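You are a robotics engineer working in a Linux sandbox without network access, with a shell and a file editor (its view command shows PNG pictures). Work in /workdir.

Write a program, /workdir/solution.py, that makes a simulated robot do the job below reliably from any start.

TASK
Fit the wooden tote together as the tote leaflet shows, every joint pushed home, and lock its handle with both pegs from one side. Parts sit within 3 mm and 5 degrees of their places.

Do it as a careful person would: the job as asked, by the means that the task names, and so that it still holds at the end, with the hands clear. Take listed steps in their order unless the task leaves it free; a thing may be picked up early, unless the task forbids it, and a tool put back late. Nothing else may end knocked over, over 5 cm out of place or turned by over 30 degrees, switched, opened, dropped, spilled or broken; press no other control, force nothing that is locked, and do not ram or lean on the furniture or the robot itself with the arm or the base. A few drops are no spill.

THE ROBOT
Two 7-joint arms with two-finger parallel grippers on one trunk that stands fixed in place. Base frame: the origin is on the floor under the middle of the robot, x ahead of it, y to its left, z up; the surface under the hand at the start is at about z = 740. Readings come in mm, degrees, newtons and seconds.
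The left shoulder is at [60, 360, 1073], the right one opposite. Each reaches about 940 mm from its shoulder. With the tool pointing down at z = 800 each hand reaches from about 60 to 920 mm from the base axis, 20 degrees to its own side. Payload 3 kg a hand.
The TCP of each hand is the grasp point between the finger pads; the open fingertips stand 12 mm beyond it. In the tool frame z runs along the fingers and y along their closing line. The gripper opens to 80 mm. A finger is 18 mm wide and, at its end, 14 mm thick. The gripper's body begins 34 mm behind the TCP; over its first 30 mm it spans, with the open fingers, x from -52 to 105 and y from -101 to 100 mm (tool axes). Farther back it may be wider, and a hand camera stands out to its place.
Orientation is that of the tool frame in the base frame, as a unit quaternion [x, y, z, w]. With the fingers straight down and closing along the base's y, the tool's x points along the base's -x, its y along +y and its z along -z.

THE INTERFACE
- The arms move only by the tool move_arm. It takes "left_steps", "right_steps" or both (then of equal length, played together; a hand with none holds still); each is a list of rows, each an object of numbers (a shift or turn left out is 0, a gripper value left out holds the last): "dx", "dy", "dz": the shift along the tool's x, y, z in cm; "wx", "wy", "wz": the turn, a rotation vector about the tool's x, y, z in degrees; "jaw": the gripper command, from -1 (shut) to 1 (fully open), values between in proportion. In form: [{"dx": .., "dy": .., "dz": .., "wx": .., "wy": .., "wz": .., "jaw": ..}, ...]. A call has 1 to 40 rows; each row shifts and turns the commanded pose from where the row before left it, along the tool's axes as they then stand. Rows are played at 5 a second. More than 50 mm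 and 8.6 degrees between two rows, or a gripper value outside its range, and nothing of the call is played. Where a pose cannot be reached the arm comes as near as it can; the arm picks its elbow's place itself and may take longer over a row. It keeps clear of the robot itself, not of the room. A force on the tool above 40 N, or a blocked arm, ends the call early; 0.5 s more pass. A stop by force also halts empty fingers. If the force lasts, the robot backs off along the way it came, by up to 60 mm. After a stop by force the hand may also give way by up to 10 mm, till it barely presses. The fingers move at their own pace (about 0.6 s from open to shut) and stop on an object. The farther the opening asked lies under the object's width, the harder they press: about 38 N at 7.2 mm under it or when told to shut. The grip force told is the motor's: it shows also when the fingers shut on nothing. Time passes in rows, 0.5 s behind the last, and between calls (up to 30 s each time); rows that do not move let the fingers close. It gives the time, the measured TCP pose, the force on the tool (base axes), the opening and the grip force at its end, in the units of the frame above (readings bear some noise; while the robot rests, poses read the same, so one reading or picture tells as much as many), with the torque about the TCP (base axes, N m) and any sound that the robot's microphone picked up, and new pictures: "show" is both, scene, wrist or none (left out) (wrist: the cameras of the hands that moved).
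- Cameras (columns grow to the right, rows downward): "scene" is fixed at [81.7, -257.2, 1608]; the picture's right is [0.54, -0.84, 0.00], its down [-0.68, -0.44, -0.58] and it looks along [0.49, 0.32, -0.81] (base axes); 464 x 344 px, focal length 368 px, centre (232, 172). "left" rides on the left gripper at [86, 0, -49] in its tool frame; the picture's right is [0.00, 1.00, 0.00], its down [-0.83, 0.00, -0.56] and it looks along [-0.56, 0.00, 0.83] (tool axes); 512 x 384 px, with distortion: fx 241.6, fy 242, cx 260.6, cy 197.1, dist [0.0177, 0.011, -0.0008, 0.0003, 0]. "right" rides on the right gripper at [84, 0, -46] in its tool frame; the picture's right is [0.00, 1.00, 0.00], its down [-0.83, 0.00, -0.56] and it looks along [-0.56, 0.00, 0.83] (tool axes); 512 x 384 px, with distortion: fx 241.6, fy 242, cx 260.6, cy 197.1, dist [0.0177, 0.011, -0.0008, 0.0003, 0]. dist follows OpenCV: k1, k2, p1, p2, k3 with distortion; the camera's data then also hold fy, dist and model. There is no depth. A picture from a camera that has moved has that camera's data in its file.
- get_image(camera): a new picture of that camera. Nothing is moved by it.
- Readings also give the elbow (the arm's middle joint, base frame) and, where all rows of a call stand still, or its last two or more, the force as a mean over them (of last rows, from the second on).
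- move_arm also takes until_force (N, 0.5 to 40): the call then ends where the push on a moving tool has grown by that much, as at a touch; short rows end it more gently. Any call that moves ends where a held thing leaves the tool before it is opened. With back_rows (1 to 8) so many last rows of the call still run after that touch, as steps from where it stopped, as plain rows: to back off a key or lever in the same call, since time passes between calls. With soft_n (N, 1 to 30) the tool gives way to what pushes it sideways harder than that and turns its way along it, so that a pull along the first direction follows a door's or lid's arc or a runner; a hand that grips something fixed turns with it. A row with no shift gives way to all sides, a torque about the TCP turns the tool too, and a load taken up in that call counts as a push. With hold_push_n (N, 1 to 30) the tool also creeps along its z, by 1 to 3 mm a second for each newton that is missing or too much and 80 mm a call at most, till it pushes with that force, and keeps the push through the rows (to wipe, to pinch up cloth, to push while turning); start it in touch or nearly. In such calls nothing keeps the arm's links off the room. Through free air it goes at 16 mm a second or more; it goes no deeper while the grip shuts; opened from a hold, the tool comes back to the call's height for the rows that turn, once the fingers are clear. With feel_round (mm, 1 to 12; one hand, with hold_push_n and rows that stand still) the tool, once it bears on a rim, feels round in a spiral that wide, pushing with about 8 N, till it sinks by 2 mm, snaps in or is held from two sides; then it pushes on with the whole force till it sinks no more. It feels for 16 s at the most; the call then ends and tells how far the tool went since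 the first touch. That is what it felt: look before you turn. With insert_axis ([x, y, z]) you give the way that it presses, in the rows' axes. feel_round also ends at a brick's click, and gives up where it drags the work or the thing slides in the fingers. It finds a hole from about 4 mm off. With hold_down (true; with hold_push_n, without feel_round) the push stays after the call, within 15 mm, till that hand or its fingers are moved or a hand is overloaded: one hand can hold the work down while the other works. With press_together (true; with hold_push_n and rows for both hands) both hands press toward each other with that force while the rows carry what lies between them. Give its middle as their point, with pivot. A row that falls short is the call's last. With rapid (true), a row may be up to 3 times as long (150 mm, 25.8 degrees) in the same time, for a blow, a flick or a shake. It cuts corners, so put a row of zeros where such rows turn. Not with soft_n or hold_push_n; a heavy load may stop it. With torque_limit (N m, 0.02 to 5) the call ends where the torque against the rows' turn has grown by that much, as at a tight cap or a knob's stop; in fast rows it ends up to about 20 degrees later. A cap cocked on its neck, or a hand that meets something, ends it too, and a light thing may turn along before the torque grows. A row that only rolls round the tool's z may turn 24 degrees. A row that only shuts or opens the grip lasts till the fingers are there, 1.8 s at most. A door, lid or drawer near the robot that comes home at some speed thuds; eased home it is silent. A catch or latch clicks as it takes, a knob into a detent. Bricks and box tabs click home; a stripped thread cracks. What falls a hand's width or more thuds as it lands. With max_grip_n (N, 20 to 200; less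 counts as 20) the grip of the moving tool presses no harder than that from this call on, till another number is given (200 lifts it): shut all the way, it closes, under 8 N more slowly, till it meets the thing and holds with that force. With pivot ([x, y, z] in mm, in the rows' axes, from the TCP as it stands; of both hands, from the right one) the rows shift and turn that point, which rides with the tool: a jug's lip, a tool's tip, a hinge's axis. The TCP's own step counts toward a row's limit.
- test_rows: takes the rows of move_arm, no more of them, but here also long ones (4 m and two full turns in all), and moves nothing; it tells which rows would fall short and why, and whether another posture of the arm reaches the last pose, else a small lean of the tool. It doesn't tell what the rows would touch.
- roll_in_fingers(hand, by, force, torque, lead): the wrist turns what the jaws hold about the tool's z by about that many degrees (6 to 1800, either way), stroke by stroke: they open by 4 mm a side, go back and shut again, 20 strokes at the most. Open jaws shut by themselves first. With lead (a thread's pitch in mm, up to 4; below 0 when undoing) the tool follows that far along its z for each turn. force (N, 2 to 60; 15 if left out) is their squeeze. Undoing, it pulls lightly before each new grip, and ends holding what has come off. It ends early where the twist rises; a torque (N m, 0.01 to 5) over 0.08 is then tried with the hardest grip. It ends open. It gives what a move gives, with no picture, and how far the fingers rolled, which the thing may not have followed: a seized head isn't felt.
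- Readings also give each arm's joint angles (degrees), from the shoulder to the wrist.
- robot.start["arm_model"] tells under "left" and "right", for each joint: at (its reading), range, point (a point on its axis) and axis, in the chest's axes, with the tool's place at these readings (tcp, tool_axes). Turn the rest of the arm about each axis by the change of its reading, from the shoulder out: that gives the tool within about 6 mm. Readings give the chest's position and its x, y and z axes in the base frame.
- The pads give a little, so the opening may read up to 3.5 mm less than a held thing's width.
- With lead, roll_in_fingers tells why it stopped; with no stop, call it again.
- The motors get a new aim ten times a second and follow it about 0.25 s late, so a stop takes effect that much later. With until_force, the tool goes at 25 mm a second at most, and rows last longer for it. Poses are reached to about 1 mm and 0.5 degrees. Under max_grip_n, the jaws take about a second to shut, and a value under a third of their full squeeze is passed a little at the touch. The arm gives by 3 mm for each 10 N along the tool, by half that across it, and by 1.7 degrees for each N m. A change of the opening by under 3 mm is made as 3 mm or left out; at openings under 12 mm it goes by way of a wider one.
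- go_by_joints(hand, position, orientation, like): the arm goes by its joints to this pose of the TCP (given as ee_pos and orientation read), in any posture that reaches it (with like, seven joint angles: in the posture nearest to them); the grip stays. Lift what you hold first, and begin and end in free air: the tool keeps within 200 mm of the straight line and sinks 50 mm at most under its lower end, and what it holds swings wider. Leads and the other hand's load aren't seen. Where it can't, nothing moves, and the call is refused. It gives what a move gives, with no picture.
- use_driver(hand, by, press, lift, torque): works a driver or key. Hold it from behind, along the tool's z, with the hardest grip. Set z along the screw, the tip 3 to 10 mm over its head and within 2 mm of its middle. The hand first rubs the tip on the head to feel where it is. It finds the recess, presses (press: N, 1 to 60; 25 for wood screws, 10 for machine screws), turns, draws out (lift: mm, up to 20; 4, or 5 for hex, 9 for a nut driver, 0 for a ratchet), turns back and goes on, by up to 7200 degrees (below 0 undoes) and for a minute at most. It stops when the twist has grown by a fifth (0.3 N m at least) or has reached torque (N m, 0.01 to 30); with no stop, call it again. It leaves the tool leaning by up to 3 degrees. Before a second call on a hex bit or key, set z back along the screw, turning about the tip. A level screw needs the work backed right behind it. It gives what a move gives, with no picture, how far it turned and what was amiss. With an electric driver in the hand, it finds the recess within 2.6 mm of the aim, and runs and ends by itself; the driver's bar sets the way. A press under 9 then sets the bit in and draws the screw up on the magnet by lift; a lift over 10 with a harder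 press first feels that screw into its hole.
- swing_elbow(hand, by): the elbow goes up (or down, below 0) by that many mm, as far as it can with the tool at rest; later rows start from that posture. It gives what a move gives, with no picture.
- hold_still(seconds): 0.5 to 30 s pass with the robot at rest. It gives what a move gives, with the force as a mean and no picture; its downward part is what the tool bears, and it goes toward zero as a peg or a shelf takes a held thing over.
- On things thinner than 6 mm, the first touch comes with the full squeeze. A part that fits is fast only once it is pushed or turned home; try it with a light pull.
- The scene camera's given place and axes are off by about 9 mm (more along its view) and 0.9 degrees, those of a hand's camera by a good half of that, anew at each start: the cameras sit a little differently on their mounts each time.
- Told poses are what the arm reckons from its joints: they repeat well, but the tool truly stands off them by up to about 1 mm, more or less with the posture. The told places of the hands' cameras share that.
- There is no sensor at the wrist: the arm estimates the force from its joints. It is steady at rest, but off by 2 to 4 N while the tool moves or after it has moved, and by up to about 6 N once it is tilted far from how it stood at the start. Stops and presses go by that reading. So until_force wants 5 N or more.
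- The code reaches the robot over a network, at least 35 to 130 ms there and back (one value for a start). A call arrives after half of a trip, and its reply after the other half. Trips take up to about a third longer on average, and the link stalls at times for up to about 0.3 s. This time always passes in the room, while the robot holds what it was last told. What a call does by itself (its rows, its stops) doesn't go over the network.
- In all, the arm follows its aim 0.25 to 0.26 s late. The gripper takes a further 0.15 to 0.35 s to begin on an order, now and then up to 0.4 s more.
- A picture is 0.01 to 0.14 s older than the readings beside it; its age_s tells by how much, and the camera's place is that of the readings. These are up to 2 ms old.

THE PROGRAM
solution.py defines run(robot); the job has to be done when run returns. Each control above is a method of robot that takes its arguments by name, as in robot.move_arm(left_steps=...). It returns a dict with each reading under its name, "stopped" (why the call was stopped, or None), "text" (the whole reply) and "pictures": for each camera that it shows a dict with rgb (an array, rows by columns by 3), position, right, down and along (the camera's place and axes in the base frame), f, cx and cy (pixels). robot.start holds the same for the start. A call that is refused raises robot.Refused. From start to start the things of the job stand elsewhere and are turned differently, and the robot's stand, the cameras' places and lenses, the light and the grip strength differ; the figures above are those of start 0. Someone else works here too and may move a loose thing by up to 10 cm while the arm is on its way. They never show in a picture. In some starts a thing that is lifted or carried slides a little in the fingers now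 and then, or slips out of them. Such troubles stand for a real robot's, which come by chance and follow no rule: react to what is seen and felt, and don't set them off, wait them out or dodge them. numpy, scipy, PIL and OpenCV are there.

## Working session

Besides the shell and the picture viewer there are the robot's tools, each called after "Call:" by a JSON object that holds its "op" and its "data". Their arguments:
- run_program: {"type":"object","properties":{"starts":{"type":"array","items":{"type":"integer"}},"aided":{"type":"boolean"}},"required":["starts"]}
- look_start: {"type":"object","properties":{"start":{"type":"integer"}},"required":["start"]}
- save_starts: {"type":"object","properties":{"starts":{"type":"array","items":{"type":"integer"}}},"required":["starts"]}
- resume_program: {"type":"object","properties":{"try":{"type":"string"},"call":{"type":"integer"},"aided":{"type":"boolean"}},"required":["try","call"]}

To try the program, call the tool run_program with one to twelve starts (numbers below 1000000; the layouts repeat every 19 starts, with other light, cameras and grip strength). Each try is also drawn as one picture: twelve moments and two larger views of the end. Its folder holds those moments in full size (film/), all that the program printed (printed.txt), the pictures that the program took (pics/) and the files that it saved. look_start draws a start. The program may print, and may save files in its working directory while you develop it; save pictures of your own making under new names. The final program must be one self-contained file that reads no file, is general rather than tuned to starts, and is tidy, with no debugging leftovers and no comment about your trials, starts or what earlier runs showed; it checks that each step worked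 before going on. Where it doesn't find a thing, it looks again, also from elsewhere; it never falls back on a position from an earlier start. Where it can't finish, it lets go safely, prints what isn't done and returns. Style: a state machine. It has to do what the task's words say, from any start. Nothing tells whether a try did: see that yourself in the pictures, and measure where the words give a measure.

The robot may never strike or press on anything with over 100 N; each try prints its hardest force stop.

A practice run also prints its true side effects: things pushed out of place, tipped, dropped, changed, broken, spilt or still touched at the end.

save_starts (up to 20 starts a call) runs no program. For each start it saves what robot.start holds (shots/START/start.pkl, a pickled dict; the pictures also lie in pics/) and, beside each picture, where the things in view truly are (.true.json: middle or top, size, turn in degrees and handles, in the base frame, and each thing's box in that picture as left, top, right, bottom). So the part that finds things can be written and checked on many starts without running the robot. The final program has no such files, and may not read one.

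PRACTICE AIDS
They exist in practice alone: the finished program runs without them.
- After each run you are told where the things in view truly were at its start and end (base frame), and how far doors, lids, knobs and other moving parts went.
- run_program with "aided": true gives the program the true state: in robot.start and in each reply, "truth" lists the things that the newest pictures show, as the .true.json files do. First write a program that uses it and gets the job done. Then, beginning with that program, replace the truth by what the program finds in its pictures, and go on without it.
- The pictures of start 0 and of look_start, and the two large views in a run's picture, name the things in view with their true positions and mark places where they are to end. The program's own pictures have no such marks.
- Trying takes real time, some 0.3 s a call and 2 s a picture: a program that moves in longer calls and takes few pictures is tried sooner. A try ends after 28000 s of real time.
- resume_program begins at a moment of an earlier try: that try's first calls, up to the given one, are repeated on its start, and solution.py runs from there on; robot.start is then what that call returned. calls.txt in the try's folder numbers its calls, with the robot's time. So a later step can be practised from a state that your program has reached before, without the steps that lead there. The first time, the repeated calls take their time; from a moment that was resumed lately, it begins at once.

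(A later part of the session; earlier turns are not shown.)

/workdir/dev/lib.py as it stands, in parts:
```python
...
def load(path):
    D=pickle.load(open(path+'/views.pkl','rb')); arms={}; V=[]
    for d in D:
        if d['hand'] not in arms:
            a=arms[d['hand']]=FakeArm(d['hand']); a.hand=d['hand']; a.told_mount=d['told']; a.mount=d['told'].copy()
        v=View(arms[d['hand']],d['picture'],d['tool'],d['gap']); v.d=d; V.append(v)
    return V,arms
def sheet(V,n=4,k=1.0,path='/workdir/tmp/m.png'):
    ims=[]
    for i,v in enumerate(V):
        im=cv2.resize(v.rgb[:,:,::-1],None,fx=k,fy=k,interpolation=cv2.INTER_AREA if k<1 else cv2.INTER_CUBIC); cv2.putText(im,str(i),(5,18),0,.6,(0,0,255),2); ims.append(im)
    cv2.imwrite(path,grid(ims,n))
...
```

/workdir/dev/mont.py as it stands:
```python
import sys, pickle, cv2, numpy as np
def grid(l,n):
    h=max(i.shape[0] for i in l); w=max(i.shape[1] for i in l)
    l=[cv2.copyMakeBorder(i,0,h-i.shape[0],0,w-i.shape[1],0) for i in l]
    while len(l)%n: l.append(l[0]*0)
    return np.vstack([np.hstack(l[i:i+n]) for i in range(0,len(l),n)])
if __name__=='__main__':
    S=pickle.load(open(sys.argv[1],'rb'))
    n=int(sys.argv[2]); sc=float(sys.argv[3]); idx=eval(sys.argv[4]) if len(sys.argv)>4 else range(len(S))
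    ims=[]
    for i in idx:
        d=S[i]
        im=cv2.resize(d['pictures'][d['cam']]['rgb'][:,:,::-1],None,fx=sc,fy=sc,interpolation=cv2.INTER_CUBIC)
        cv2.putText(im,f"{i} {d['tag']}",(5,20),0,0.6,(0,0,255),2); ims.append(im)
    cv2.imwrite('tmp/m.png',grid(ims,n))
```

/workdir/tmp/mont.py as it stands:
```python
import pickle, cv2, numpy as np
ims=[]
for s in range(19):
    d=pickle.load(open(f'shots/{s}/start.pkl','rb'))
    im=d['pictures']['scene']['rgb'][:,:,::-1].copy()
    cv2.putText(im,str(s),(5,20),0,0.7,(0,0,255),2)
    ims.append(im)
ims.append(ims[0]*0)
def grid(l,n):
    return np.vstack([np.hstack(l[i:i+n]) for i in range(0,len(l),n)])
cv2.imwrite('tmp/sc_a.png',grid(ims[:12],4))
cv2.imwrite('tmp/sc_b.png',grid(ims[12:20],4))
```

```bash
cd /workdir && cat src/30_arm.py src/40_plan.py
```

```text
# ---------------------------------------------------------------- the arms

class Trouble(Exception):
    """A step did not go as planned."""


class Chain:
    """Kinematics of one arm."""

    def __init__(self, start, hand):
        model, axes, chest = start["arm_model"][hand], np.array(start["chest axes"]).T, np.array(start["chest position"])
        self.zero, self.limits = np.array(model["at"]), np.array(model["range"])
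        self.points, self.axes = np.array(model["point"]) @ axes.T + chest, unit(np.array(model["axis"]) @ axes.T)
        self.tool = shift(*(axes @ model["tcp"] + chest))
        self.tool[:3, :3] = Rotation.from_matrix(axes @ np.array(model["tool_axes"]).T).as_matrix()

    def forward(self, joints):
        """The tool's pose, and a point and the axis of each joint."""
        frame, points, axes = np.eye(4), np.empty((7, 3)), np.empty((7, 3))
        for k, angle in enumerate(np.radians(joints - self.zero)):
            points[k], axes[k] = apply(frame, self.points[k]), frame[:3, :3] @ self.axes[k]
            link = np.eye(4)
            link[:3, :3] = spin(self.axes[k] * angle)
            link[:3, 3] = self.points[k] - link[:3, :3] @ self.points[k]
            frame = frame @ link
        return frame @ self.tool, points, axes

    def solve(self, pose, joints, swivel):
        """Joint angles near the given ones that reach the pose with the third joint at swivel, or None."""
        for _ in range(30):
            tool, points, axes = self.forward(joints)
            miss = np.r_[pose[:3, 3] - tool[:3, 3], 300 * cv2.Rodrigues(pose[:3, :3] @ tool[:3, :3].T)[0].ravel(),
                         100 * np.radians(swivel - joints[2])]
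            if np.linalg.norm(miss) < 0.5:
                return joints
            jacobian = np.vstack([np.cross(axes, tool[:3, 3] - points).T, 300 * axes.T, 100 * np.eye(7)[2]])
            step = np.degrees(np.linalg.solve(jacobian.T @ jacobian + 100 * np.eye(7), jacobian.T @ miss))
            moved = (joints + step * min(1, 30 / np.abs(step).max())).clip(self.limits[:, 0] + 2, self.limits[:, 1] - 2)
            if np.abs(moved - joints).max() < 0.02:
                break
            joints = moved
        return None

    def postures(self, pose, swivel):
        """Elbow-up postures that reach the pose."""
        way = pose[:3, 3] - 210 * pose[:3, 2] - self.points[0]
        bearing = np.degrees(np.arctan2(way[1], way[0]))
        roll = heading(pose @ inv(DOWN)) - bearing
        for last in (roll - 360, roll, roll + 360):
            last *= self.axes[6, 2]
            if self.limits[6, 0] - 45 < last < self.limits[6, 1] + 45:
                guess = np.array([(bearing * self.axes[0, 2]) - 0.7 * swivel, 15, swivel, 110, 0, 55, last])
                joints = self.solve(pose, guess.clip(*self.limits.T), swivel)
                if joints is not None:
                    yield joints

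    def strain(self, joints):
        """How awkward a posture is: near the joints' limits, stretched out or with the elbow swung aside."""
        room = np.minimum(joints - self.limits[:, 0], self.limits[:, 1] - joints)
        return (((20 - room).clip(0) / 8) ** 2).sum() + (max(0, 62 - joints[3]) / 10) ** 2 + (joints[2] / 40) ** 2 + (joints[4] / 90) ** 2


def camera_pose(picture):
    pose = shift(*picture["position"])
    pose[:3, :3] = Rotation.from_matrix(np.array([picture[k] for k in ("right", "down", "along")]).T).as_matrix()
    return pose


class Arm:
    """One arm with its hand and camera.  pose is where the tool is, aim where it is told to be."""

    def __init__(self, robot, hand):
        self.robot, self.hand = robot, hand
        self.side = 1 if hand == "left" else -1
        self.chain = Chain(robot.start, hand)
        self.read(robot.start)
        self.aim = self.pose
        self.mount = self.told_mount = inv(self.pose) @ camera_pose(robot.start["pictures"][hand])
        self.load = None

    def read(self, reply):
        self.pose = shift(*reply[self.hand + "_ee_pos"])
        self.pose[:3, :3] = Rotation.from_quat(reply[self.hand + "_orientation"]).as_matrix()
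        self.joints = np.array(reply[self.hand + "_joint angles"], float)
        self.gap = reply[self.hand + "_finger_gap"]
        self.force = np.array(reply[self.hand + "_force"], float)
        self.stopped = reply["stopped"]
        if self.stopped:
            self.aim = self.pose

    def view(self, reply):
        """The reply's picture.  The camera's axes are told more finely than the tool's, so they refine the pose."""
        picture = reply["pictures"][self.hand]
        self.pose = self.pose.copy()
        self.pose[:3, :3] = camera_pose(picture)[:3, :3] @ self.told_mount[:3, :3].T
        return View(self, picture, self.pose, self.gap)

    def play(self, rows, **options):
        reply = self.robot.move_arm(**{self.hand + "_steps": rows}, **options)
        self.read(reply)
        return reply

    def look(self):
        return self.view(self.play([{}, {}], show="wrist"))

    def rows(self, target, step):
        """Rows along the straight line from the aim to the target."""
        way, angle = target[:3, 3] - self.aim[:3, 3], np.degrees(untwist(inv(self.aim) @ target)[3:])
        count = max(1, int(np.ceil(max(np.linalg.norm(way) / step, np.linalg.norm(angle) / min(6, step)))))
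        rows, axes = [], self.aim[:3, :3]
        for _ in range(count):
            values = np.r_[axes.T @ way / 10, angle] / count
            rows.append(dict(zip(("dx", "dy", "dz", "wx", "wy", "wz"), map(float, values))))
            axes = axes @ spin(np.radians(angle) / count)
        return rows

    def line(self, target, step=25.0, **options):
        """Move in a straight line, step mm a row.  True if nothing stopped it."""
        rows = self.rows(target, step)
        self.aim = target
        for first in range(0, len(rows), 40):
            self.play(rows[first:first + 40], **options)
            if self.stopped:
                return False
        return True

    def settle(self, target):
        """Move to a near target with a last row that is large enough to be followed closely."""
        self.line(shift(z=2) @ target @ turn(Z, 1.3), 10)
        self.line(target)

    def swing(self, target, joints):
        """Move by the joints into the given posture.  True if the arm got there."""
        try:
            self.read(self.robot.go_by_joints(hand=self.hand, position=target[:3, 3].tolist(), like=joints.tolist(),
                                              orientation=Rotation.from_matrix(target[:3, :3]).as_quat().tolist()))
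        except self.robot.Refused:
            return False
        self.aim = self.pose
        return not self.stopped

    def jaws(self, gap, **options):
        self.play([{"jaw": float(np.clip(gap / 40 - 1, -1, 1))}, {}, {}, {}], **options)


def gaze(arm, target, distance, bearing, slope):
    """Tool pose whose camera looks at the target along that bearing, slope degrees below the horizon."""
    camera = shift(*target) @ turn(Z, bearing) @ turn(Y, slope + 90) @ turn(Z, 90) @ shift(z=-distance)
    return camera @ inv(arm.mount)


# ---------------------------------------------------------------- planning

HAND_BODY = [block(-20, 20, -103, 103, -60, -34), block(-27, 27, -103, 103, -80, -60), block(-33, 33, -103, 103, -106, -80),
             block(-52, -20, -18, 18, -82, -41), block(74, 113, -14, 14, -86, -48), block(27, 86, -14, 14, -100, -70),
             block(-47, 47, -47, 47, -240, -106), block(-90, 90, -47, 47, -150, -112), block(-47, 47, -90, 90, -150, -112)]
LEAFLET_LEAN = np.radians(27)
AMPLE = 14.0        # a clearance beyond which more is no better


@functools.cache
def hand_shape(gap):
    return Shape(None, HAND_BODY + finger_blocks(gap), pitch=8.0)


def clearance(shape, pose, things):
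    """Least distance of a solid at that pose from the things, up to AMPLE."""
    least = AMPLE
    for thing in things:
        seen = inv(thing.pose) @ pose
        if np.linalg.norm(seen[:3, 3]) > shape.radius + thing.shape.radius + AMPLE:
            continue
        for solid, points in ((thing.shape, apply(seen, shape.points)), (shape, apply(inv(seen), thing.shape.points))):
            near = ((points > solid.bounds[0] - least) & (points < solid.bounds[1] + least)).all(1)
            least = solid.distance(points[near]).min(initial=least)
    return least


class Room:
    """What the arms have to keep clear of."""

    def __init__(self, wall, leaflet):
        self.wall, self.leaflet, self.things = wall, leaflet, []

    def free(self, points):
        """Least distance of the points from the wall and the leaflets."""
        x, y, z = points.T
        ahead = (self.leaflet - x) * np.cos(LEAFLET_LEAN) + (z - TABLE).clip(None, 360) * np.sin(LEAFLET_LEAN)
        return min(ahead.min(), self.wall - 8 - y.max())

    def hand_room(self, tool, gap, spare=()):
        """Clearance of the hand at that pose; the spare things are not counted."""
        shape = hand_shape(round(gap))
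        points = apply(tool, shape.points)
        things = [thing for thing in self.things if thing.holder is None and thing not in spare]
        return min(self.free(points), points[:, 2].min() - TABLE + 4, clearance(shape, tool, things))

    def arm_room(self, arm, joints):
        return self.free(arm.chain.forward(joints)[1][3:]) - 75

    def posture(self, arm, poses):
        """The easiest posture in which the arm passes through these poses: (strain, joints at the last pose)."""
        best = np.inf, None
        for swivel in (0, -30, 30):
            for joints in arm.chain.postures(poses[0], swivel):
                strain = 0
                for pose in poses:
                    joints = arm.chain.solve(pose, joints, swivel)
                    if joints is None or (room := self.arm_room(arm, joints)) < 0:
                        break
                    strain = max(strain, arm.chain.strain(joints) + (max(0, 40 - room) / 20) ** 2)
                else:
                    if strain < best[0]:
                        best = strain, joints
            if best[0] < 0.6:
                break
        return best


class Grip:
    """A way to hold a part: the tool's pose in the part's frame, and how the open hand stands off that as it closes.

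    short is how far above its seat the part has to be let go for the hand to stay clear.
    """

    def __init__(self, point, yaw, tilt, width, opening, cost=0.0, aside=0, lean=0, short=0):
        self.tool = shift(*point) @ turn(Z, yaw) @ DOWN @ turn(Y, tilt)
        self.onset = self.tool @ shift(y=aside) @ turn(X, lean)
        self.width, self.opening, self.short = width, opening + 2 * abs(aside), short
        self.cost = cost + (tilt / 35) ** 2 + abs(aside) / 12 + abs(lean) / 7
        self.name = point, yaw, tilt, aside, lean


TILTS = (-30, -15, 0, 15, 30)
GRIPS = {
    "end": [Grip((0, 0, 113), yaw, tilt, 60, 80) for yaw in (-90, 90) for tilt in TILTS],
    "side": [Grip((x, 0, 42), yaw, tilt, 12, 28, (x / 45) ** 2) for x in (-66, -16, 0, 16, 66) for yaw in (0, 180) for tilt in TILTS],
    "divider": [Grip((x * side, 0, 49), 90 - 90 * side, tilt, 12, 26, cost, short=short)
                for side in (-1, 1) for x, tilt, short, cost in ((26, 45, 10, 0), (45, 25, 19, 3), (62, 5, 21, 6))],
    "lid": [Grip((0, 0, 22), yaw, tilt, 20, 44) for yaw in range(0, 360, 15) for tilt in TILTS],
    "handle": [Grip((x, 0, 7), yaw, tilt, 24, 42, (x / 45) ** 2, side * aside, side * lean) for x in (-70, -35, 0, 35, 70)
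               for yaw in (0, 180) for tilt in (-20, 0, 20) for side in (-1, 1) for aside, lean in ((0, 0), (10, 0), (18, 0), (6, 10), (14, 10))
               if side == 1 or aside],
    "peg": [Grip((-13, 0, 0), yaw, tilt, 18, 28, yaw / 90) for yaw in (0, 180) for tilt in TILTS],
}

ORDER = ("end", "side", "divider", "lid", "handle", "peg")
SEATS = {       # in the floor's frame
    "end": [shift(x) @ turn(Z, 90) for x in (-100, 100)],
    "side": [shift(0, y) for y in (-50, 50)],
    "divider": [shift(x) @ turn(Z, 90) for x in (-38, 38)],
    "lid": [shift(z=56)],
    "handle": [shift(z=120)],
    "peg": [shift(x, -30 * side, 120) @ turn(Z, 90 * side) for side in (-1, 1) for x in (-100, 100)],
}
TRAVEL = {"end": 17, "side": 56, "divider": 56, "lid": 6, "handle": 30, "peg": 64}      # from first touch to home
LEADS = {"end": (0, 0, -17), "side": (0, 0, 14), "divider": (0, 0, 14), "lid": (0, 0, -6), "handle": (0, 0, -15), "peg": (60, 0, 0)}


def short_of(kind, seat, distance):
    """A part's pose that far short of its seat."""
    return seat @ (shift(x=-distance) if kind == "peg" else shift(z=distance))


def cramp(room):
    return np.inf if room < 2.5 else 3 * ((AMPLE - room) / (AMPLE - 2.5)) ** 3


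def plan_move(room, arms, part, seat):
    """The cheapest way to bring the part to the seat: (cost, arm, grip, the seat as the part will stand), or None."""
    kind, best = part.kind, (np.inf,)
    seats = [seat @ turn(Z, flip) for flip in ((0,) if kind == "peg" else (0, 180))]
    for grip in sorted(GRIPS[kind], key=lambda grip: grip.cost):
        if grip.cost > best[0]:
            break
        pick = grip.cost + cramp(room.hand_room(part.pose @ grip.onset, grip.opening, [part]))
        puts = [(pick + cramp(room.hand_room(shift(z=grip.short) @ seat @ grip.tool, grip.width + 8, [part])), seat)
                for seat in seats if pick < best[0]]
        for arm in arms if any(cost < best[0] for cost, _ in puts) else ():
            reach = room.posture(arm, [shift(z=up) @ part.pose @ grip.onset for up in (0, 90)])[0]
            for cost, seat in puts:
                if cost + reach < best[0]:
                    way = [pose @ grip.tool for pose in (seat, shift(z=40) @ short_of(kind, seat, TRAVEL[kind]))]
                    best = min(best, (cost + reach + room.posture(arm, way)[0], arm, grip, seat), key=lambda move: move[0])
    return best if len(best) > 1 else None
```

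```bash
cd /workdir && cat src/50_job.py dev/log.py dev/e6.py dev/lib.py dev/ed.py
```

```text
# ---------------------------------------------------------------- the job

SURVEY = {      # what each camera looks at first: target, distance, bearing, slope
    "left": [((690, 200, TABLE), 430, 0, 66), ((660, 500, TABLE), 430, 45, 60), ((660, 60, TABLE), 400, -65, 60)],
    "right": [((720, -80, TABLE), 430, 0, 66), ((640, 160, TABLE), 400, 70, 60), ((640, -160, TABLE), 400, -35, 64)],
}
TALLEST = TABLE + 160
ON_TABLE = np.array([15, 15, 0.5, 0.1, 0.1, 8])
WIDE = (16, 14, 12, 9, 7, 5, 4, 3, 2.5, 2, 2)


class Job:
    def __init__(self, robot):
        self.robot = robot
        self.arms = [Arm(robot, hand) for hand in HANDS]
        self.room = Room(540, 820)
        self.tote = []

    # ------------------------------------------------------------ moving about

    def outline(self, arm, tool):
        """Points on the hand and its load with the tool at that pose."""
        points = hand_shape(round(arm.gap)).points
        if arm.load:
            points = np.vstack([points, apply(arm.load.pose, arm.load.shape.points)])
        return apply(tool, points)

    def raised(self, arm, tool, joints):
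        """A pose above the given one from which the arm can swing over everything, and its joints."""
        rise = max(0, TALLEST + 45 - self.outline(arm, tool)[:, 2].min())
        inward = unit((arm.chain.points[0] - tool[:3, 3]) * (1, 1, 0))
        for pull in range(0, 200, 15):
            pose = shift(*(pull * inward + rise * Z)) @ tool
            found = arm.chain.solve(pose, joints, joints[2])
            if found is not None and found[3] > 45:
                return pose, found
        raise Trouble("no room to lift the hand")

    def travel(self, arm, target, joints):
        """Lift the hand, swing it over to above the target and lower it there."""
        start, _ = self.raised(arm, arm.aim, arm.joints)
        if apart(start, arm.aim)[0] > 10 and not arm.line(start, 30):
            raise Trouble("the hand was stopped as it rose")
        over, joints = self.raised(arm, target, joints)
        if not arm.swing(over, joints):
            raise Trouble("the arm did not get over")
        if not arm.line(target, 30):
            raise Trouble("the hand was stopped as it came down")

    def go(self, arm, target):
        _, joints = self.room.posture(arm, [target])
        if joints is None:
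            raise Trouble("out of reach")
        self.travel(arm, target, joints)

    def park(self, arm):
        home = shift(400, 360 * arm.side, 1080) @ DOWN
        if apart(arm.aim, home)[0] > 20:
            self.go(arm, home)

    def other(self, arm):
        return self.arms[1 - self.arms.index(arm)]

    # ------------------------------------------------------------ finding the things

    def survey(self):
        views = [arm.view(self.robot.start) for arm in self.arms]
        for arm in self.arms:
            self.park(self.other(arm))
            for sight in SURVEY[arm.hand]:
                self.go(arm, gaze(arm, *sight))
                views.append(arm.look())
        bodies = []
        for name, group in kit().items():
            plan = Plan(views)
            _, place = plan.spot(group, 1)[0]
            bodies.append(Body([Thing(thing.kind, place @ thing.pose) for thing in group], ON_TABLE, place @ shift(z=TABLE)))
            fit(views, bodies[-1:], self.room.things, WIDE if name == "floor" else COARSE, self.arms if name == "floor" else ())
            self.room.things += bodies[-1].things
        fit(views, bodies, (), COARSE, self.arms)
        log("survey", [round(b.match, 2) for b in bodies], [untwist(inv(a.told_mount) @ a.mount)[:3] for a in self.arms])
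        self.room.wall, self.room.leaflet = plan.wall(), plan.leaflet()
        log("wall", self.room.wall, self.room.leaflet)
        self.tote = bodies[0].things[:]

    def loose(self, kind):
        return [thing for thing in self.room.things if thing.kind == kind and thing not in self.tote]

    def choose(self, kind):
        floor = self.tote[0].pose
        taken = [inv(floor) @ thing.pose for thing in self.tote if thing.kind == kind]
        seats = [seat for seat in SEATS[kind] if all(apart(seat, pose)[0] > 65 for pose in taken)]
        if kind == "peg" and taken:
            seats = [seat for seat in seats if apart(seat, taken[0])[1] < 20 or seat[1, 3] * taken[0][1, 3] > 0]
        parts = self.loose(kind)
        moves = {(p, s): plan_move(self.room, self.arms, part, floor @ seat) for p, part in enumerate(parts) for s, seat in enumerate(seats)}
        best = None
        for order in itertools.permutations(range(len(seats)), len(parts)):
            if kind == "peg" and len({seats[s][1, 3] for s in order}) > 1:
                continue
            costs = [moves[p, s][0] if moves[p, s] else 100 for p, s in enumerate(order)]
            p = int(np.argmin(costs))
            if best is None or sum(costs) < best[0]:
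                best = sum(costs), parts[p], moves[p, order[p]]
        _, part, (cost, arm, grip, seat) = best
        log("choose", kind, arm.hand, round(cost, 1), grip.name)
        return arm, part, grip, inv(floor) @ seat

    # ------------------------------------------------------------ handling

    def fetch(self, arm, part, grip):
        self.park(self.other(arm))
        arm.jaws(grip.opening)
        _, joints = self.room.posture(arm, [shift(z=up) @ part.pose @ grip.onset for up in (0, 90)])
        self.travel(arm, shift(z=90) @ part.pose @ grip.onset, joints)
        views = []
        for up in (90, 35):
            arm.line(shift(z=up) @ part.pose @ grip.onset)
            views.append(arm.look())
            before = part.pose
            body = Body([part], np.array([5, 5, 1, 0.5, 0.5, 4]))
            fit(views, [body], self.room.things, COARSE)
            log("  see", part.kind, views[-1].id, f"{body.match:.2f} {body.count}", untwist(inv(before) @ part.pose) * [1, 1, 1, 57, 57, 57])
        arm.line(part.pose @ grip.onset, 10, until_force=12)
        log("  down", arm.stopped, arm.force, untwist(inv(arm.aim) @ arm.pose) * [1, 1, 1, 57, 57, 57])
        arm.jaws(0)
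        log("  gap", arm.gap, arm.force)
        part.pose, part.holder, arm.load = inv(grip.tool), arm, part
        self.in_hand(arm, [arm.look()])
        arm.line(shift(z=40) @ arm.aim, 10)
        log("  lift", arm.stopped, arm.force, arm.gap)
        arm.line(shift(z=50) @ arm.aim)
        self.in_hand(arm, [arm.look()])

    def in_hand(self, arm, views):
        part = arm.load
        body = Body([part], np.array([3, 1, 3, 1, 3, 1]), np.eye(4))
        fit(views, [body], self.room.things, COARSE)
        log("  in hand", views[-1].id, f"{body.match:.2f} {body.count}", untwist(body.frame) * [1, 1, 1, 57, 57, 57], body.doubt * [1, 1, 1, 57, 57, 57])

    def sight(self, arm, views):
        views.append(arm.look())
        held = Body([arm.load], np.array([3, 1, 3, 1, 3, 1]), np.eye(4))
        tote = Body(self.tote, np.array([5, 5, 1, 0.3, 0.3, 3]))
        fit(views, [held, tote], self.room.things, COARSE if len(views) == 1 else FINE)
        log("  sight", views[-1].id, f"held {held.match:.2f} {held.count}", untwist(held.frame) * [1, 1, 1, 57, 57, 57],
            f"tote {tote.match:.2f} {tote.count}", untwist(inv(tote.first) @ tote.frame) * [1, 1, 1, 57, 57, 57])

    def bring(self, arm, grip, seat):
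        part, kind = arm.load, arm.load.kind

        def tool(distance, up=0):
            return shift(z=up) @ short_of(kind, self.tote[0].pose @ seat, distance) @ inv(part.pose)

        _, joints = self.room.posture(arm, [tool(0), tool(TRAVEL[kind], 40)])
        self.travel(arm, tool(TRAVEL[kind] + 5, 50), joints)
        views = []
        self.sight(arm, views)
        arm.settle(tool(TRAVEL[kind] + 15))
        self.sight(arm, views)
        for _ in range(2):
            miss = untwist(inv(arm.pose) @ tool(TRAVEL[kind] + 15))
            log("  askew", miss * [1, 1, 1, 57, 57, 57])
            if np.degrees(np.linalg.norm(miss[3:])) < 0.25:
                break
            arm.settle(arm.aim @ twist(miss))
            self.sight(arm, views)

    def tip(self, arm, seat):
        """Where the leading end of the held part stands, from where it will be when home, in the part's axes."""
        lead = np.array(LEADS[arm.load.kind])
        return apply(inv(self.tote[0].pose @ seat) @ arm.pose @ arm.load.pose, lead) - lead

    def steer(self, arm, seat, goal, **options):
        """Shift the hand, without turning it, so that the tip comes to the goal."""
        way = (self.tote[0].pose @ seat)[:3, :3] @ (goal - self.tip(arm, seat))
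        return arm.line(shift(*way) @ arm.aim, 8, **options)
# ---- dev instrumentation
import pickle as _pk, time as _tm, traceback as _tb
_LOG=open('log.txt','w'); _VIEWS=[]; _T0=_tm.time()
np.set_printoptions(precision=2,suppress=True,linewidth=220)
def log(*a): print(*a,file=_LOG,flush=True)
def show(T): return f"{T[:3,3].round(2)} yaw {heading(T):.2f} tilt {np.degrees(T[2,:2]).round(2)}"
_view0=Arm.view
def _view(self,reply):
    v=_view0(self,reply)
    v.id=len(_VIEWS)
    _VIEWS.append(dict(hand=self.hand,picture=reply['pictures'][self.hand],tool=v.tool,gap=self.gap,told=self.told_mount,mount=getattr(self,'mount',self.told_mount).copy(),joints=self.joints,truth=reply.get('truth'),t=reply.get('time_s')))
    return v
Arm.view=_view
def dump(): _pk.dump(_VIEWS,open('views.pkl','wb'))
_read0=Arm.read
def _read(self,reply):
    _read0(self,reply)
    snd={k:v for k,v in reply.items() if 'sound' in k and v}
    if snd or 'click' in reply.get('text','') or 'thud' in reply.get('text',''): log('    SOUND',snd,[l for l in reply['text'].split('\n') if 'click' in l or 'thud' in l])
    if reply.get('stopped'): log('    STOP',self.hand,reply['stopped'])
Arm.read=_read
OFFS={'end':[(0,.7),(0,-.7),(0,1.2),(0,-1.2),(0,1.8),(.8,0),(-1.3,0),(2,0)],'side':[(0,.9),(0,-1.5),(0,2.2),(.9,0),(-1.5,0),(2.2,0)],
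      'divider':[(0,.9),(0,-1.5),(.9,0),(-1.5,0)],'lid':[(1,0),(-2,0),(0,1),(0,-2)],'handle':[(0,.9),(0,-1.5),(1,0),(-2,0)],'peg':[]}
def run(robot):
    try:
        J=Job(robot); J.survey()
        for kind in ORDER:
            offs=OFFS[kind]
            while J.loose(kind):
                arm,part,grip,seat=J.choose(kind); J.fetch(arm,part,grip); J.bring(arm,grip,seat); T=TRAVEL[kind]
                P=lambda a,b,d: np.array([-d,a,b] if kind=='peg' else [a,b,d]); D=lambda: -J.tip(arm,seat)[0] if kind=='peg' else J.tip(arm,seat)[2]
                arm.play([{},{},{}]); f0=arm.force.copy(); E=28 if kind in('side','divider') else T
                for o in offs:
                    J.steer(arm,seat,P(*o,T+6)); J.steer(arm,seat,P(*o,T+2)); t0=J.tip(arm,seat)
                    arm.line(shift(z=-(T+2-E+5))@arm.aim,4,until_force=12); arm.play([{},{},{}]); log('    off',o,t0,'->',J.tip(arm,seat),(arm.force-f0).round())
                    arm.line(shift(z=T+25-D())@arm.aim,10); J.sight(arm,[])
                offs=[]
                for o in [(0,0),(0,.7),(0,-.7),(.7,0),(-.7,0)]:
                    J.steer(arm,seat,P(*o,T+6)); J.steer(arm,seat,P(*o,T+2)); a0=arm.aim; last=T+2; log('    try',o,J.tip(arm,seat))
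                    way=(J.tote[0].pose@seat)[:3,:3]@P(0,0,1)
                    for d in sorted({d for d in (T-4,46,40,34,24,16,10,4,1,-2,-6,-12) if d<=T-3 and d>=(grip.short or -13)},reverse=True):
                        arm.line(shift(*(way*(d-T-2)))@a0,4); st=arm.stopped; arm.play([{},{},{}])
                        log(f'    d {d}',J.tip(arm,seat).round(1),(arm.force-f0).round())
                        if st or np.linalg.norm(arm.force-f0)>(22 if kind!='peg' and D()<3 else 7): break
                    if D()<grip.short+3: break
                    arm.look(); arm.line(a0,10)
                else: raise Trouble('stuck')
                arm.line(shift(*(arm.pose[:3,3]-arm.aim[:3,3]))@arm.aim,4)
                arm.jaws(grip.width+8); part.pose,part.holder,arm.load=J.tote[0].pose@seat,None,None; J.tote.append(part)
                arm.line(shift(z=70)@arm.aim,15)
                v=arm.look(); b=Body([part],np.array([2,2,5,2,2,2])); t=Body(J.tote[:-1],np.array([5,5,1,.3,.3,3])); fit([v],[b,t],J.room.things,COARSE)
                log('  seated',v.id,round(b.match,2),untwist(inv(J.tote[0].pose@seat)@part.pose)*[1,1,1,57,57,57],b.doubt*[1,1,1,57,57,57]); part.pose=J.tote[0].pose@seat
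        for a in J.arms: J.park(a)
    except Exception: log(_tb.format_exc())
    dump()
import glob, pickle, sys, time
exec(''.join(open(f).read() for f in sorted(glob.glob('/workdir/src/*.py'))))
from mont import grid
np.set_printoptions(precision=2,suppress=True,linewidth=200)
_A=np.radians(34.23)
M0=np.eye(4); M0[:3,:3]=np.array([[0,1,0],[-np.cos(_A),0,-np.sin(_A)],[-np.sin(_A),0,np.cos(_A)]]).T; M0[:3,3]=86,0,-49.3
class FakeArm:
    def __init__(s,name): s.name=name; s.mount=M0.copy(); s.told_mount=M0.copy(); s.pose=np.eye(4)
def oldviews(path,arms):
    out=[]
    for d in pickle.load(open(path,'rb')):
        if 'tcp' not in d: out.append(None); continue
        p=d['pictures'][d['cam']]; u,_,vt=np.linalg.svd(np.array([p['right'],p['down'],p['along']]).T)
        T=np.eye(4); T[:3,:3]=u@vt@M0[:3,:3].T; T[:3,3]=d['tcp'][0]
        gap=d['last'][d['cam']+'_finger_gap'] if 'last' in d else 80
        v=View(arms[d['cam']],p,T,gap); v.d=d; out.append(v)
    return out
def draw(view,things,k=2,others=None,label=None):
    im=cv2.resize(view.rgb[:,:,::-1],None,fx=k,fy=k,interpolation=cv2.INTER_CUBIC)
    tones=view.tones()
    for t in things:
        P,W=visible_edges(view,t,list(things)+list(others or []))
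        if not len(P): continue
        T=t.place(view); uv=view.project(apply(T,P))[0]; al=view.project(apply(T,P+W))[0]-uv
        off,c=find_edges(tones,uv,unit(al)[:,::-1]*(-1,1),2)
        for p,o,cc in zip(uv,off,c):
            col=(0,255,0) if abs(o)<0.6 and cc>3 else ((255,255,0) if cc<=3 else (255,0,255))
            cv2.circle(im,tuple((((p+.5)*k-.5)*16).astype(int)),14 if k>1 else 8,col,-1,cv2.LINE_AA,4)
    if label: cv2.putText(im,label,(5,18),0,0.55,(0,0,255),2)
    return im
def rect(v,T,w,h,k=6,plane='xz',gain=1.0):
    from v0 import ticks
    a,b=np.meshgrid(np.arange(-w*k,w*k+1)/k,np.arange(h[1]*k,h[0]*k-1,-1)/k)
    P=np.zeros((a.size,3)); P[:,'xyz'.index(plane[0])]=a.ravel(); P[:,'xyz'.index(plane[1])]=b.ravel()
    uv=v.pixels(apply(inv(v.camera)@T,P)).reshape(*a.shape,2).astype(np.float32)
    return ticks(cv2.remap(v.rgb[:,:,::-1].copy(),uv[...,0],uv[...,1],cv2.INTER_CUBIC),w,h,k,gain)
def at(x,y,z,yaw): return shift(x,y,z)@turn(Z,yaw)
def show(T): return f"{T[:3,3].round(2)} yaw {heading(T):.2f} tilt {np.degrees(T[2,:2]).round(2)}"

def load(path):
    D=pickle.load(open(path+'/views.pkl','rb')); arms={}; V=[]
    for d in D:
        if d['hand'] not in arms:
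            a=arms[d['hand']]=FakeArm(d['hand']); a.hand=d['hand']; a.told_mount=d['told']; a.mount=d['told'].copy()
        v=View(arms[d['hand']],d['picture'],d['tool'],d['gap']); v.d=d; V.append(v)
    return V,arms
def sheet(V,n=4,k=1.0,path='/workdir/tmp/m.png'):
    ims=[]
    for i,v in enumerate(V):
        im=cv2.resize(v.rgb[:,:,::-1],None,fx=k,fy=k,interpolation=cv2.INTER_AREA if k<1 else cv2.INTER_CUBIC); cv2.putText(im,str(i),(5,18),0,.6,(0,0,255),2); ims.append(im)
    cv2.imwrite(path,grid(ims,n))
def ortho(V,z=740,xs=(250,1200),ys=(-600,950),res=2.5):
    gx,gy=np.meshgrid(np.arange(xs[1],xs[0],-res),np.arange(ys[1],ys[0],-res),indexing='ij')
    P=np.c_[gx.ravel(),gy.ravel(),np.full(gx.size,z)]
    out=np.zeros((gx.size,3),np.uint8); best=np.full(gx.size,-1.)
    for v in V:
        uv,ok=v.project(P); q=unit(v.camera[:3,3]-P)[:,2]*ok
        m=ok&(q>best); best[m]=q[m]; i=uv[m].round().astype(int); out[m]=v.rgb[i[:,1],i[:,0],::-1]
    im=out.reshape(*gx.shape,3).copy()
    for x in range(300,1200,100): cv2.putText(im,str(x),(0,int((xs[1]-x)/res)+4),0,.35,(0,255,255),1); cv2.line(im,(28,int((xs[1]-x)/res)),(im.shape[1],int((xs[1]-x)/res)),(0,160,160),1) if x%200==0 else 0
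    for y in range(-400,1000,200): cv2.putText(im,str(y),(int((ys[1]-y)/res)-10,im.shape[0]-4),0,.35,(0,255,255),1); cv2.line(im,(int((ys[1]-y)/res),0),(int((ys[1]-y)/res),im.shape[0]-15),(0,160,160),1)
    return im
import json
def truth(s):
    out={}
    for f in glob.glob(f'/workdir/shots/{s%19}/pics/*.true.json'):
        for t in json.load(open(f))['things']: out[(t['name'],tuple(t['centre']))]=t
    return list(out.values())
def true_scene(s):
    """Room built from the saved truth and survey fits."""
    T=truth(s); th=[]; g=lambda n:[t for t in T if t['name']==n]
    for n,k,z in (('tote floor','floor',758),('tote end','end',760),('tote side','side',760),('tote divider','divider',760),('tote lid','lid',746),('tote handle','handle',755)):
        for t in g(n): th.append(Thing(k,at(*t['centre'][:2],z,t['yaw']+(90 if k=='lid' else 0))))
    for t in g('locking peg'): th.append(Thing('peg',at(*t['centre'][:2],760,t['yaw']-90)@shift(-24)))
    of=lambda k:[t for t in th if t.kind==k]
    d=max(of('divider'),key=lambda t:t.pose[1,3]); th.append(Thing('long stand',d.pose@shift(0,27,-20)))
    d=of('side'); T0=d[0].pose.copy(); T0[:3,3]=(d[0].pose[:3,3]+d[1].pose[:3,3])/2; th.append(Thing('short stand',T0@shift(z=-20)))
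    d=of('peg'); T0=d[0].pose.copy(); T0[:3,3]=(d[0].pose[:3,3]+d[1].pose[:3,3])/2; th.append(Thing('peg rest',T0@shift(27,0,-20)))
    w=max((t['centre'] for t in g('wing nut')),key=lambda c:c[1])
    r=Room(w[1]+1030,w[0]+288); r.things=th; return r
def fake_arms():
    st=pickle.load(open('/workdir/shots/0/start.pkl','rb')); A=[]
    for h in HANDS:
        a=FakeArm(h); a.hand=h; a.chain=Chain(st,h); A.append(a)
    return A
def sub(p,a,b):
    p='/workdir/'+p; s=open(p).read(); assert s.count(a)==1,(p,a,s.count(a)); open(p,'w').write(s.replace(a,b))
def between(p,a,b,new):
    p='/workdir/'+p; s=open(p).read(); i=s.index(a); j=s.index(b,i) if b else len(s); open(p,'w').write(s[:i]+new+s[j:])
```

```bash
cd /workdir && ls runs/ | tail -30; ls runs/014_start0 runs/014_start0/film; tail -75 runs/014_start0/log.txt; cat dev/e7.py
```

```text
002_start1
003_start6
004_start6
005_start6
006_start0
006_start4
006_start6
007_start1
007_start11
007_start16
008_start0
008_start11
008_start13
008_start15
008_start17
008_start18
008_start2
008_start3
008_start5
008_start7
008_start8
008_start9
009_start0
010_start0
011_start0
012_start0
013_start0
014_start0
runs/014_start0:
calls.txt
film
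film.png
log.txt
pics
printed.txt
solution.py
views.pkl

runs/014_start0/film:
00_0s.png
01_43s.png
02_67s.png
03_100s.png
04_141s.png
05_201s.png
06_250s.png
07_346s.png
08_475s.png
09_618s.png
10_686s.png
11_784s.png
  gap 20.6 [-2.7  1.5  1.4]
  in hand 78 0.74 164 [-0.57  0.26 -0.57  0.38 -0.15  0.28] [0.08 0.08 0.11 0.15 0.18 0.09]
  lift None [-0.4  0.2 -0.4] 20.6
  in hand 79 0.67 164 [ 0.01 -0.01 -0.    0.02 -0.08 -0.07] [0.09 0.08 0.12 0.16 0.2  0.09]
  sight 80 held 0.57 164 [ 1.23  0.05 -0.71  0.57 -0.09  1.28] tote 0.81 412 [ 0.4   0.76  0.05 -0.06 -0.16 -0.01]
  sight 81 held 0.53 328 [ 0.02  0.01 -0.02  0.1  -0.05  0.24] tote 0.80 713 [ 0.01 -0.08 -0.26 -0.02 -0.01 -0.02]
  askew [-0.7   0.64 -0.48 -0.36 -0.09 -0.21]
  sight 82 held 0.53 489 [-0.1   0.04  0.06  0.01 -0.08 -0.02] tote 0.81 1014 [-0.02 -0.06  0.09  0.01  0.04 -0.01]
  askew [-0.08 -0.51  0.06  0.05 -0.1  -0.03]
    off (1, 0) [1.2  0.83 7.97] -> [ 1.87 -0.13  5.68] [-2.  0. 11.]
  sight 83 held 0.50 166 [-0.4  -0.04  0.22 -0.48  0.74 -0.3 ] tote 0.86 303 [ 0.1   0.08 -0.22 -0.03  0.07  0.06]
    STOP left stopped in row 2 (left hand): the force on the tool changed by as much as was asked; the commanded pose now lies on the row's line, as far along as the tool got
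    off (-2, 0) [-1.87 -0.14  8.57] -> [-2.02 -0.7   6.87] [ 2. -2.  3.]
  sight 84 held 0.65 163 [-0.68  0.01  0.4   0.04 -1.15 -1.09] tote 0.86 413 [ 0.02 -0.08  0.14 -0.08  0.09  0.  ]
    off (0, 1) [-0.12  1.11  7.82] -> [0.22 0.45 1.63] [ 2. -3.  4.]
  sight 85 held 0.71 162 [ 0.2  -0.31 -0.34  0.37  1.72  0.01] tote 0.89 331 [-0.25 -1.   -0.03  0.1   0.06  0.3 ]
    off (0, -2) [ 0.22 -2.05  7.78] -> [ 1.19 -2.58  4.38] [1. 2. 9.]
  sight 86 held 0.75 163 [ 0.04  0.23  0.22 -1.38 -3.9  -0.12] tote 0.88 443 [-0.07  0.44 -0.09 -0.25  0.09  0.05]
    try (0, 0) [-0.61 -0.01  8.11]
    d 2 [-1.  -0.3  3. ] [-0.  0.  4.]
    d 1 [-0.9 -0.2  2. ] [-0.  1.  5.]
    d -2 [-1.1 -0.4  0.9] [-1.  0.  7.]
    d -6 [-0.8 -0.6  0.7] [-3.  1. 16.]
    d -12 [-0.3 -0.7  0.7] [-8.  4. 30.]
  seated 87 0.87 [-0.86  0.05  0.05 -0.21  1.04  0.84] [0.12 0.1  0.26 0.25 0.32 0.15]
choose handle right 1.9 ((0, 0, 7), 0, 0, 18, 0)
  see handle 88 0.88 215 [-0.23  0.85  0.83  0.16  0.16  0.05]
  see handle 89 0.85 425 [-0.03  0.1   0.21 -0.22  0.13 -0.1 ]
  down None [ 2.1 -0.2  1.7] [ 1.07 -0.18 -1.34 -0.21 -0.23 -0.31]
  gap 25.8 [ 2.  -1.4  2.5]
  in hand 90 0.94 71 [-0.77  0.55  0.49 -0.03 -0.37  0.13] [0.11 0.13 0.32 0.96 0.28 0.08]
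  lift None [ 1.1 -0.7 -1.6] 25.8
  in hand 91 0.87 71 [-0.08  0.    0.39 -0.08  0.39  0.  ] [0.13 0.12 0.29 0.98 0.27 0.07]
  sight 92 held 0.89 71 [-0.03 -0.04  0.11 -0.1   0.12 -0.05] tote 0.87 221 [ 0.31 -0.3  -0.57  0.05 -0.04 -0.11]
  sight 93 held 0.88 142 [ 0.02  0.01 -0.07 -0.11  0.02 -0.  ] tote 0.83 454 [-0.09  0.   -0.08  0.04 -0.05  0.03]
  askew [ 0.94  0.4   0.32  0.2  -0.09 -0.48]
  sight 94 held 0.87 213 [ 0.01 -0.01  0.02 -0.08  0.03  0.01] tote 0.82 680 [ 0.06  0.09  0.28  0.09  0.01 -0.02]
  askew [-0.14 -0.3  -0.37  0.37 -0.13  0.02]
  sight 95 held 0.88 288 [ 0.03  0.01 -0.06 -0.1  -0.02 -0.01] tote 0.82 911 [ 0.07  0.13  0.17  0.12 -0.04  0.01]
    off (0, 0.9) [-0.71  1.49 32.62] -> [ 1.49  0.83 27.85] [1. 1. 6.]
  sight 96 held 0.90 71 [ 0.07  0.    0.01 -0.09 -0.35 -0.03] tote 0.86 247 [-0.02 -0.08 -0.03 -0.2   0.04 -0.07]
    off (0, -1.5) [ 0.14 -1.35 32.25] -> [ 0.19 -0.81 29.74] [1. 0. 9.]
  sight 97 held 0.92 72 [-0.04  0.07 -0.13 -0.09  0.48 -0.09] tote 0.83 240 [ 0.23  0.11  0.23  0.    0.22 -0.03]
    off (1, 0) [ 1.    0.67 31.83] -> [ 0.98  0.76 25.23] [ 2. -0.  1.]
  sight 98 held 0.93 72 [-0.02 -0.03  0.09 -0.08  0.08  0.04] tote 0.84 243 [-0.17 -0.19 -0.3  -0.21 -0.2   0.02]
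    off (-2, 0) [-1.7   0.17 32.04] -> [-1.66  0.35 27.74] [1. 0. 7.]
  sight 99 held 0.91 74 [ 0.45  0.01 -0.   -0.05  1.01  0.  ] tote 0.79 238 [ 0.01 -0.25  0.06 -0.09 -0.05 -0.05]
    try (0, 0) [ 0.17 -0.01 31.78]
    d 26 [ 0.7  0.3 30. ] [ 1. -0.  7.]
    try (0, 0.7) [-0.05  1.75 32.17]
    d 26 [ 1.5  1.  28.5] [1. 0. 6.]
    d 24 [ 1.1  1.  26.6] [1. 0. 6.]
    d 16 [ 0.9  1.2 18.2] [ 1. -0.  6.]
    d 10 [ 1.4  1.4 16.9] [-0. -2. 12.]
    try (0, -0.7) [ 0.66 -0.12 32.18]
    d 26 [ 0.7  0.2 26.5] [ 1. -0.  0.]
    d 24 [ 0.7 -0.4 24.1] [2. 0. 1.]
    d 16 [ 0.7 -0.3 17.7] [1. 2. 4.]
    d 10 [ 1.4 -0.1 16.9] [-0. -1. 13.]
    try (0.7, 0) [ 1.69  0.45 32.48]
    d 26 [ 1.2  0.4 26.3] [ 2. -0.  1.]
    d 24 [ 1.1  0.3 24.8] [ 1. -0.  0.]
    d 16 [ 1.4  0.2 17.3] [1. 0. 3.]
    d 10 [ 2.   0.5 17.1] [-0. -2. 14.]
    try (-0.7, 0) [ 0.19  0.21 32.58]
    d 26 [ 0.1  0.2 26.5] [0. 0. 0.]
    d 24 [ 0.2  0.3 23.9] [1. 0. 0.]
    d 16 [ 0.4  0.4 17.3] [ 0. -1.  3.]
    d 10 [ 1.   0.7 17. ] [-1. -2. 12.]
Traceback (most recent call last):
  File "solution.py", line 988, in run
    else: raise Trouble('stuck')
          ^^^^^^^^^^^^^^^^^^^^^^
<run_path>.Trouble: stuck

def run(robot):
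    J=Job(robot); a=J.arms[0]; J.go(a,shift(450,110,930)@turn(Z,20)@DOWN)
    E=lambda: ' '.join(f'{x:5.2f}' for x in np.r_[a.pose[:3,3]-a.aim[:3,3],np.degrees(untwist(inv(a.aim)@a.pose)[3:])])
    def mv(x,y,z,wx=0,wy=0,wz=0):
        a.line(shift(x,y,z)@a.aim@twist(np.r_[0,0,0,np.radians([wx,wy,wz])]),10); e=E(); r=a.play([{},{}],show='wrist'); a.view(r)
        log(f'{x:4} {y:4} {z:4} {wx:4} {wy:4} {wz:4}',e,'|',E(),r['left_orientation'],a.joints,(camera_pose(r['pictures']['left'])[:3,3]-(a.pose@a.told_mount)[:3,3]))
    for d in [(0,0,0)]+[(0,0,-5)]*3+[(0.3,0,0)]*4+[(-0.3,0,0)]*3+[(0,0,0,.2)]*4+[(0,0,0,0,.2)]*4+[(0,0,0,0,0,.2)]*4+[(0,0,5)]*2: mv(*d)
```

View /workdir/start0/pics/000_scene.png

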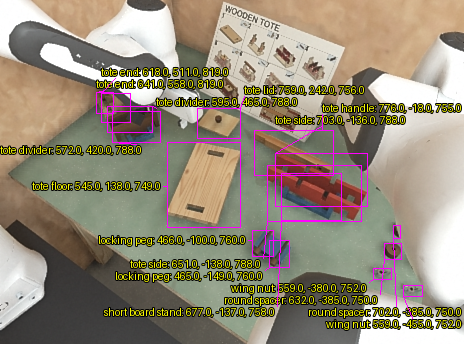

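```bash
cd /workdir/dev && cat > t7.py <<'E'
from lib import *
V,A=load('/workdir/runs/014_start0'); print(len(V))
sheet([V[i] for i in (88,89,95,len(V)-1)],2,1.6)
E
python t7.py; cat mont.py; ls ../runs/014_start0/pics | tail -5
```

```text
105
import sys, pickle, cv2, numpy as np
def grid(l,n):
    h=max(i.shape[0] for i in l); w=max(i.shape[1] for i in l)
    l=[cv2.copyMakeBorder(i,0,h-i.shape[0],0,w-i.shape[1],0) for i in l]
    while len(l)%n: l.append(l[0]*0)
    return np.vstack([np.hstack(l[i:i+n]) for i in range(0,len(l),n)])
if __name__=='__main__':
    S=pickle.load(open(sys.argv[1],'rb'))
    n=int(sys.argv[2]); sc=float(sys.argv[3]); idx=eval(sys.argv[4]) if len(sys.argv)>4 else range(len(S))
    ims=[]
    for i in idx:
        d=S[i]
        im=cv2.resize(d['pictures'][d['cam']]['rgb'][:,:,::-1],None,fx=sc,fy=sc,interpolation=cv2.INTER_CUBIC)
        cv2.putText(im,f"{i} {d['tag']}",(5,20),0,0.6,(0,0,255),2); ims.append(im)
    cv2.imwrite('tmp/m.png',grid(ims,n))
664_right.png
677_right.json
677_right.png
689_right.json
689_right.png
```

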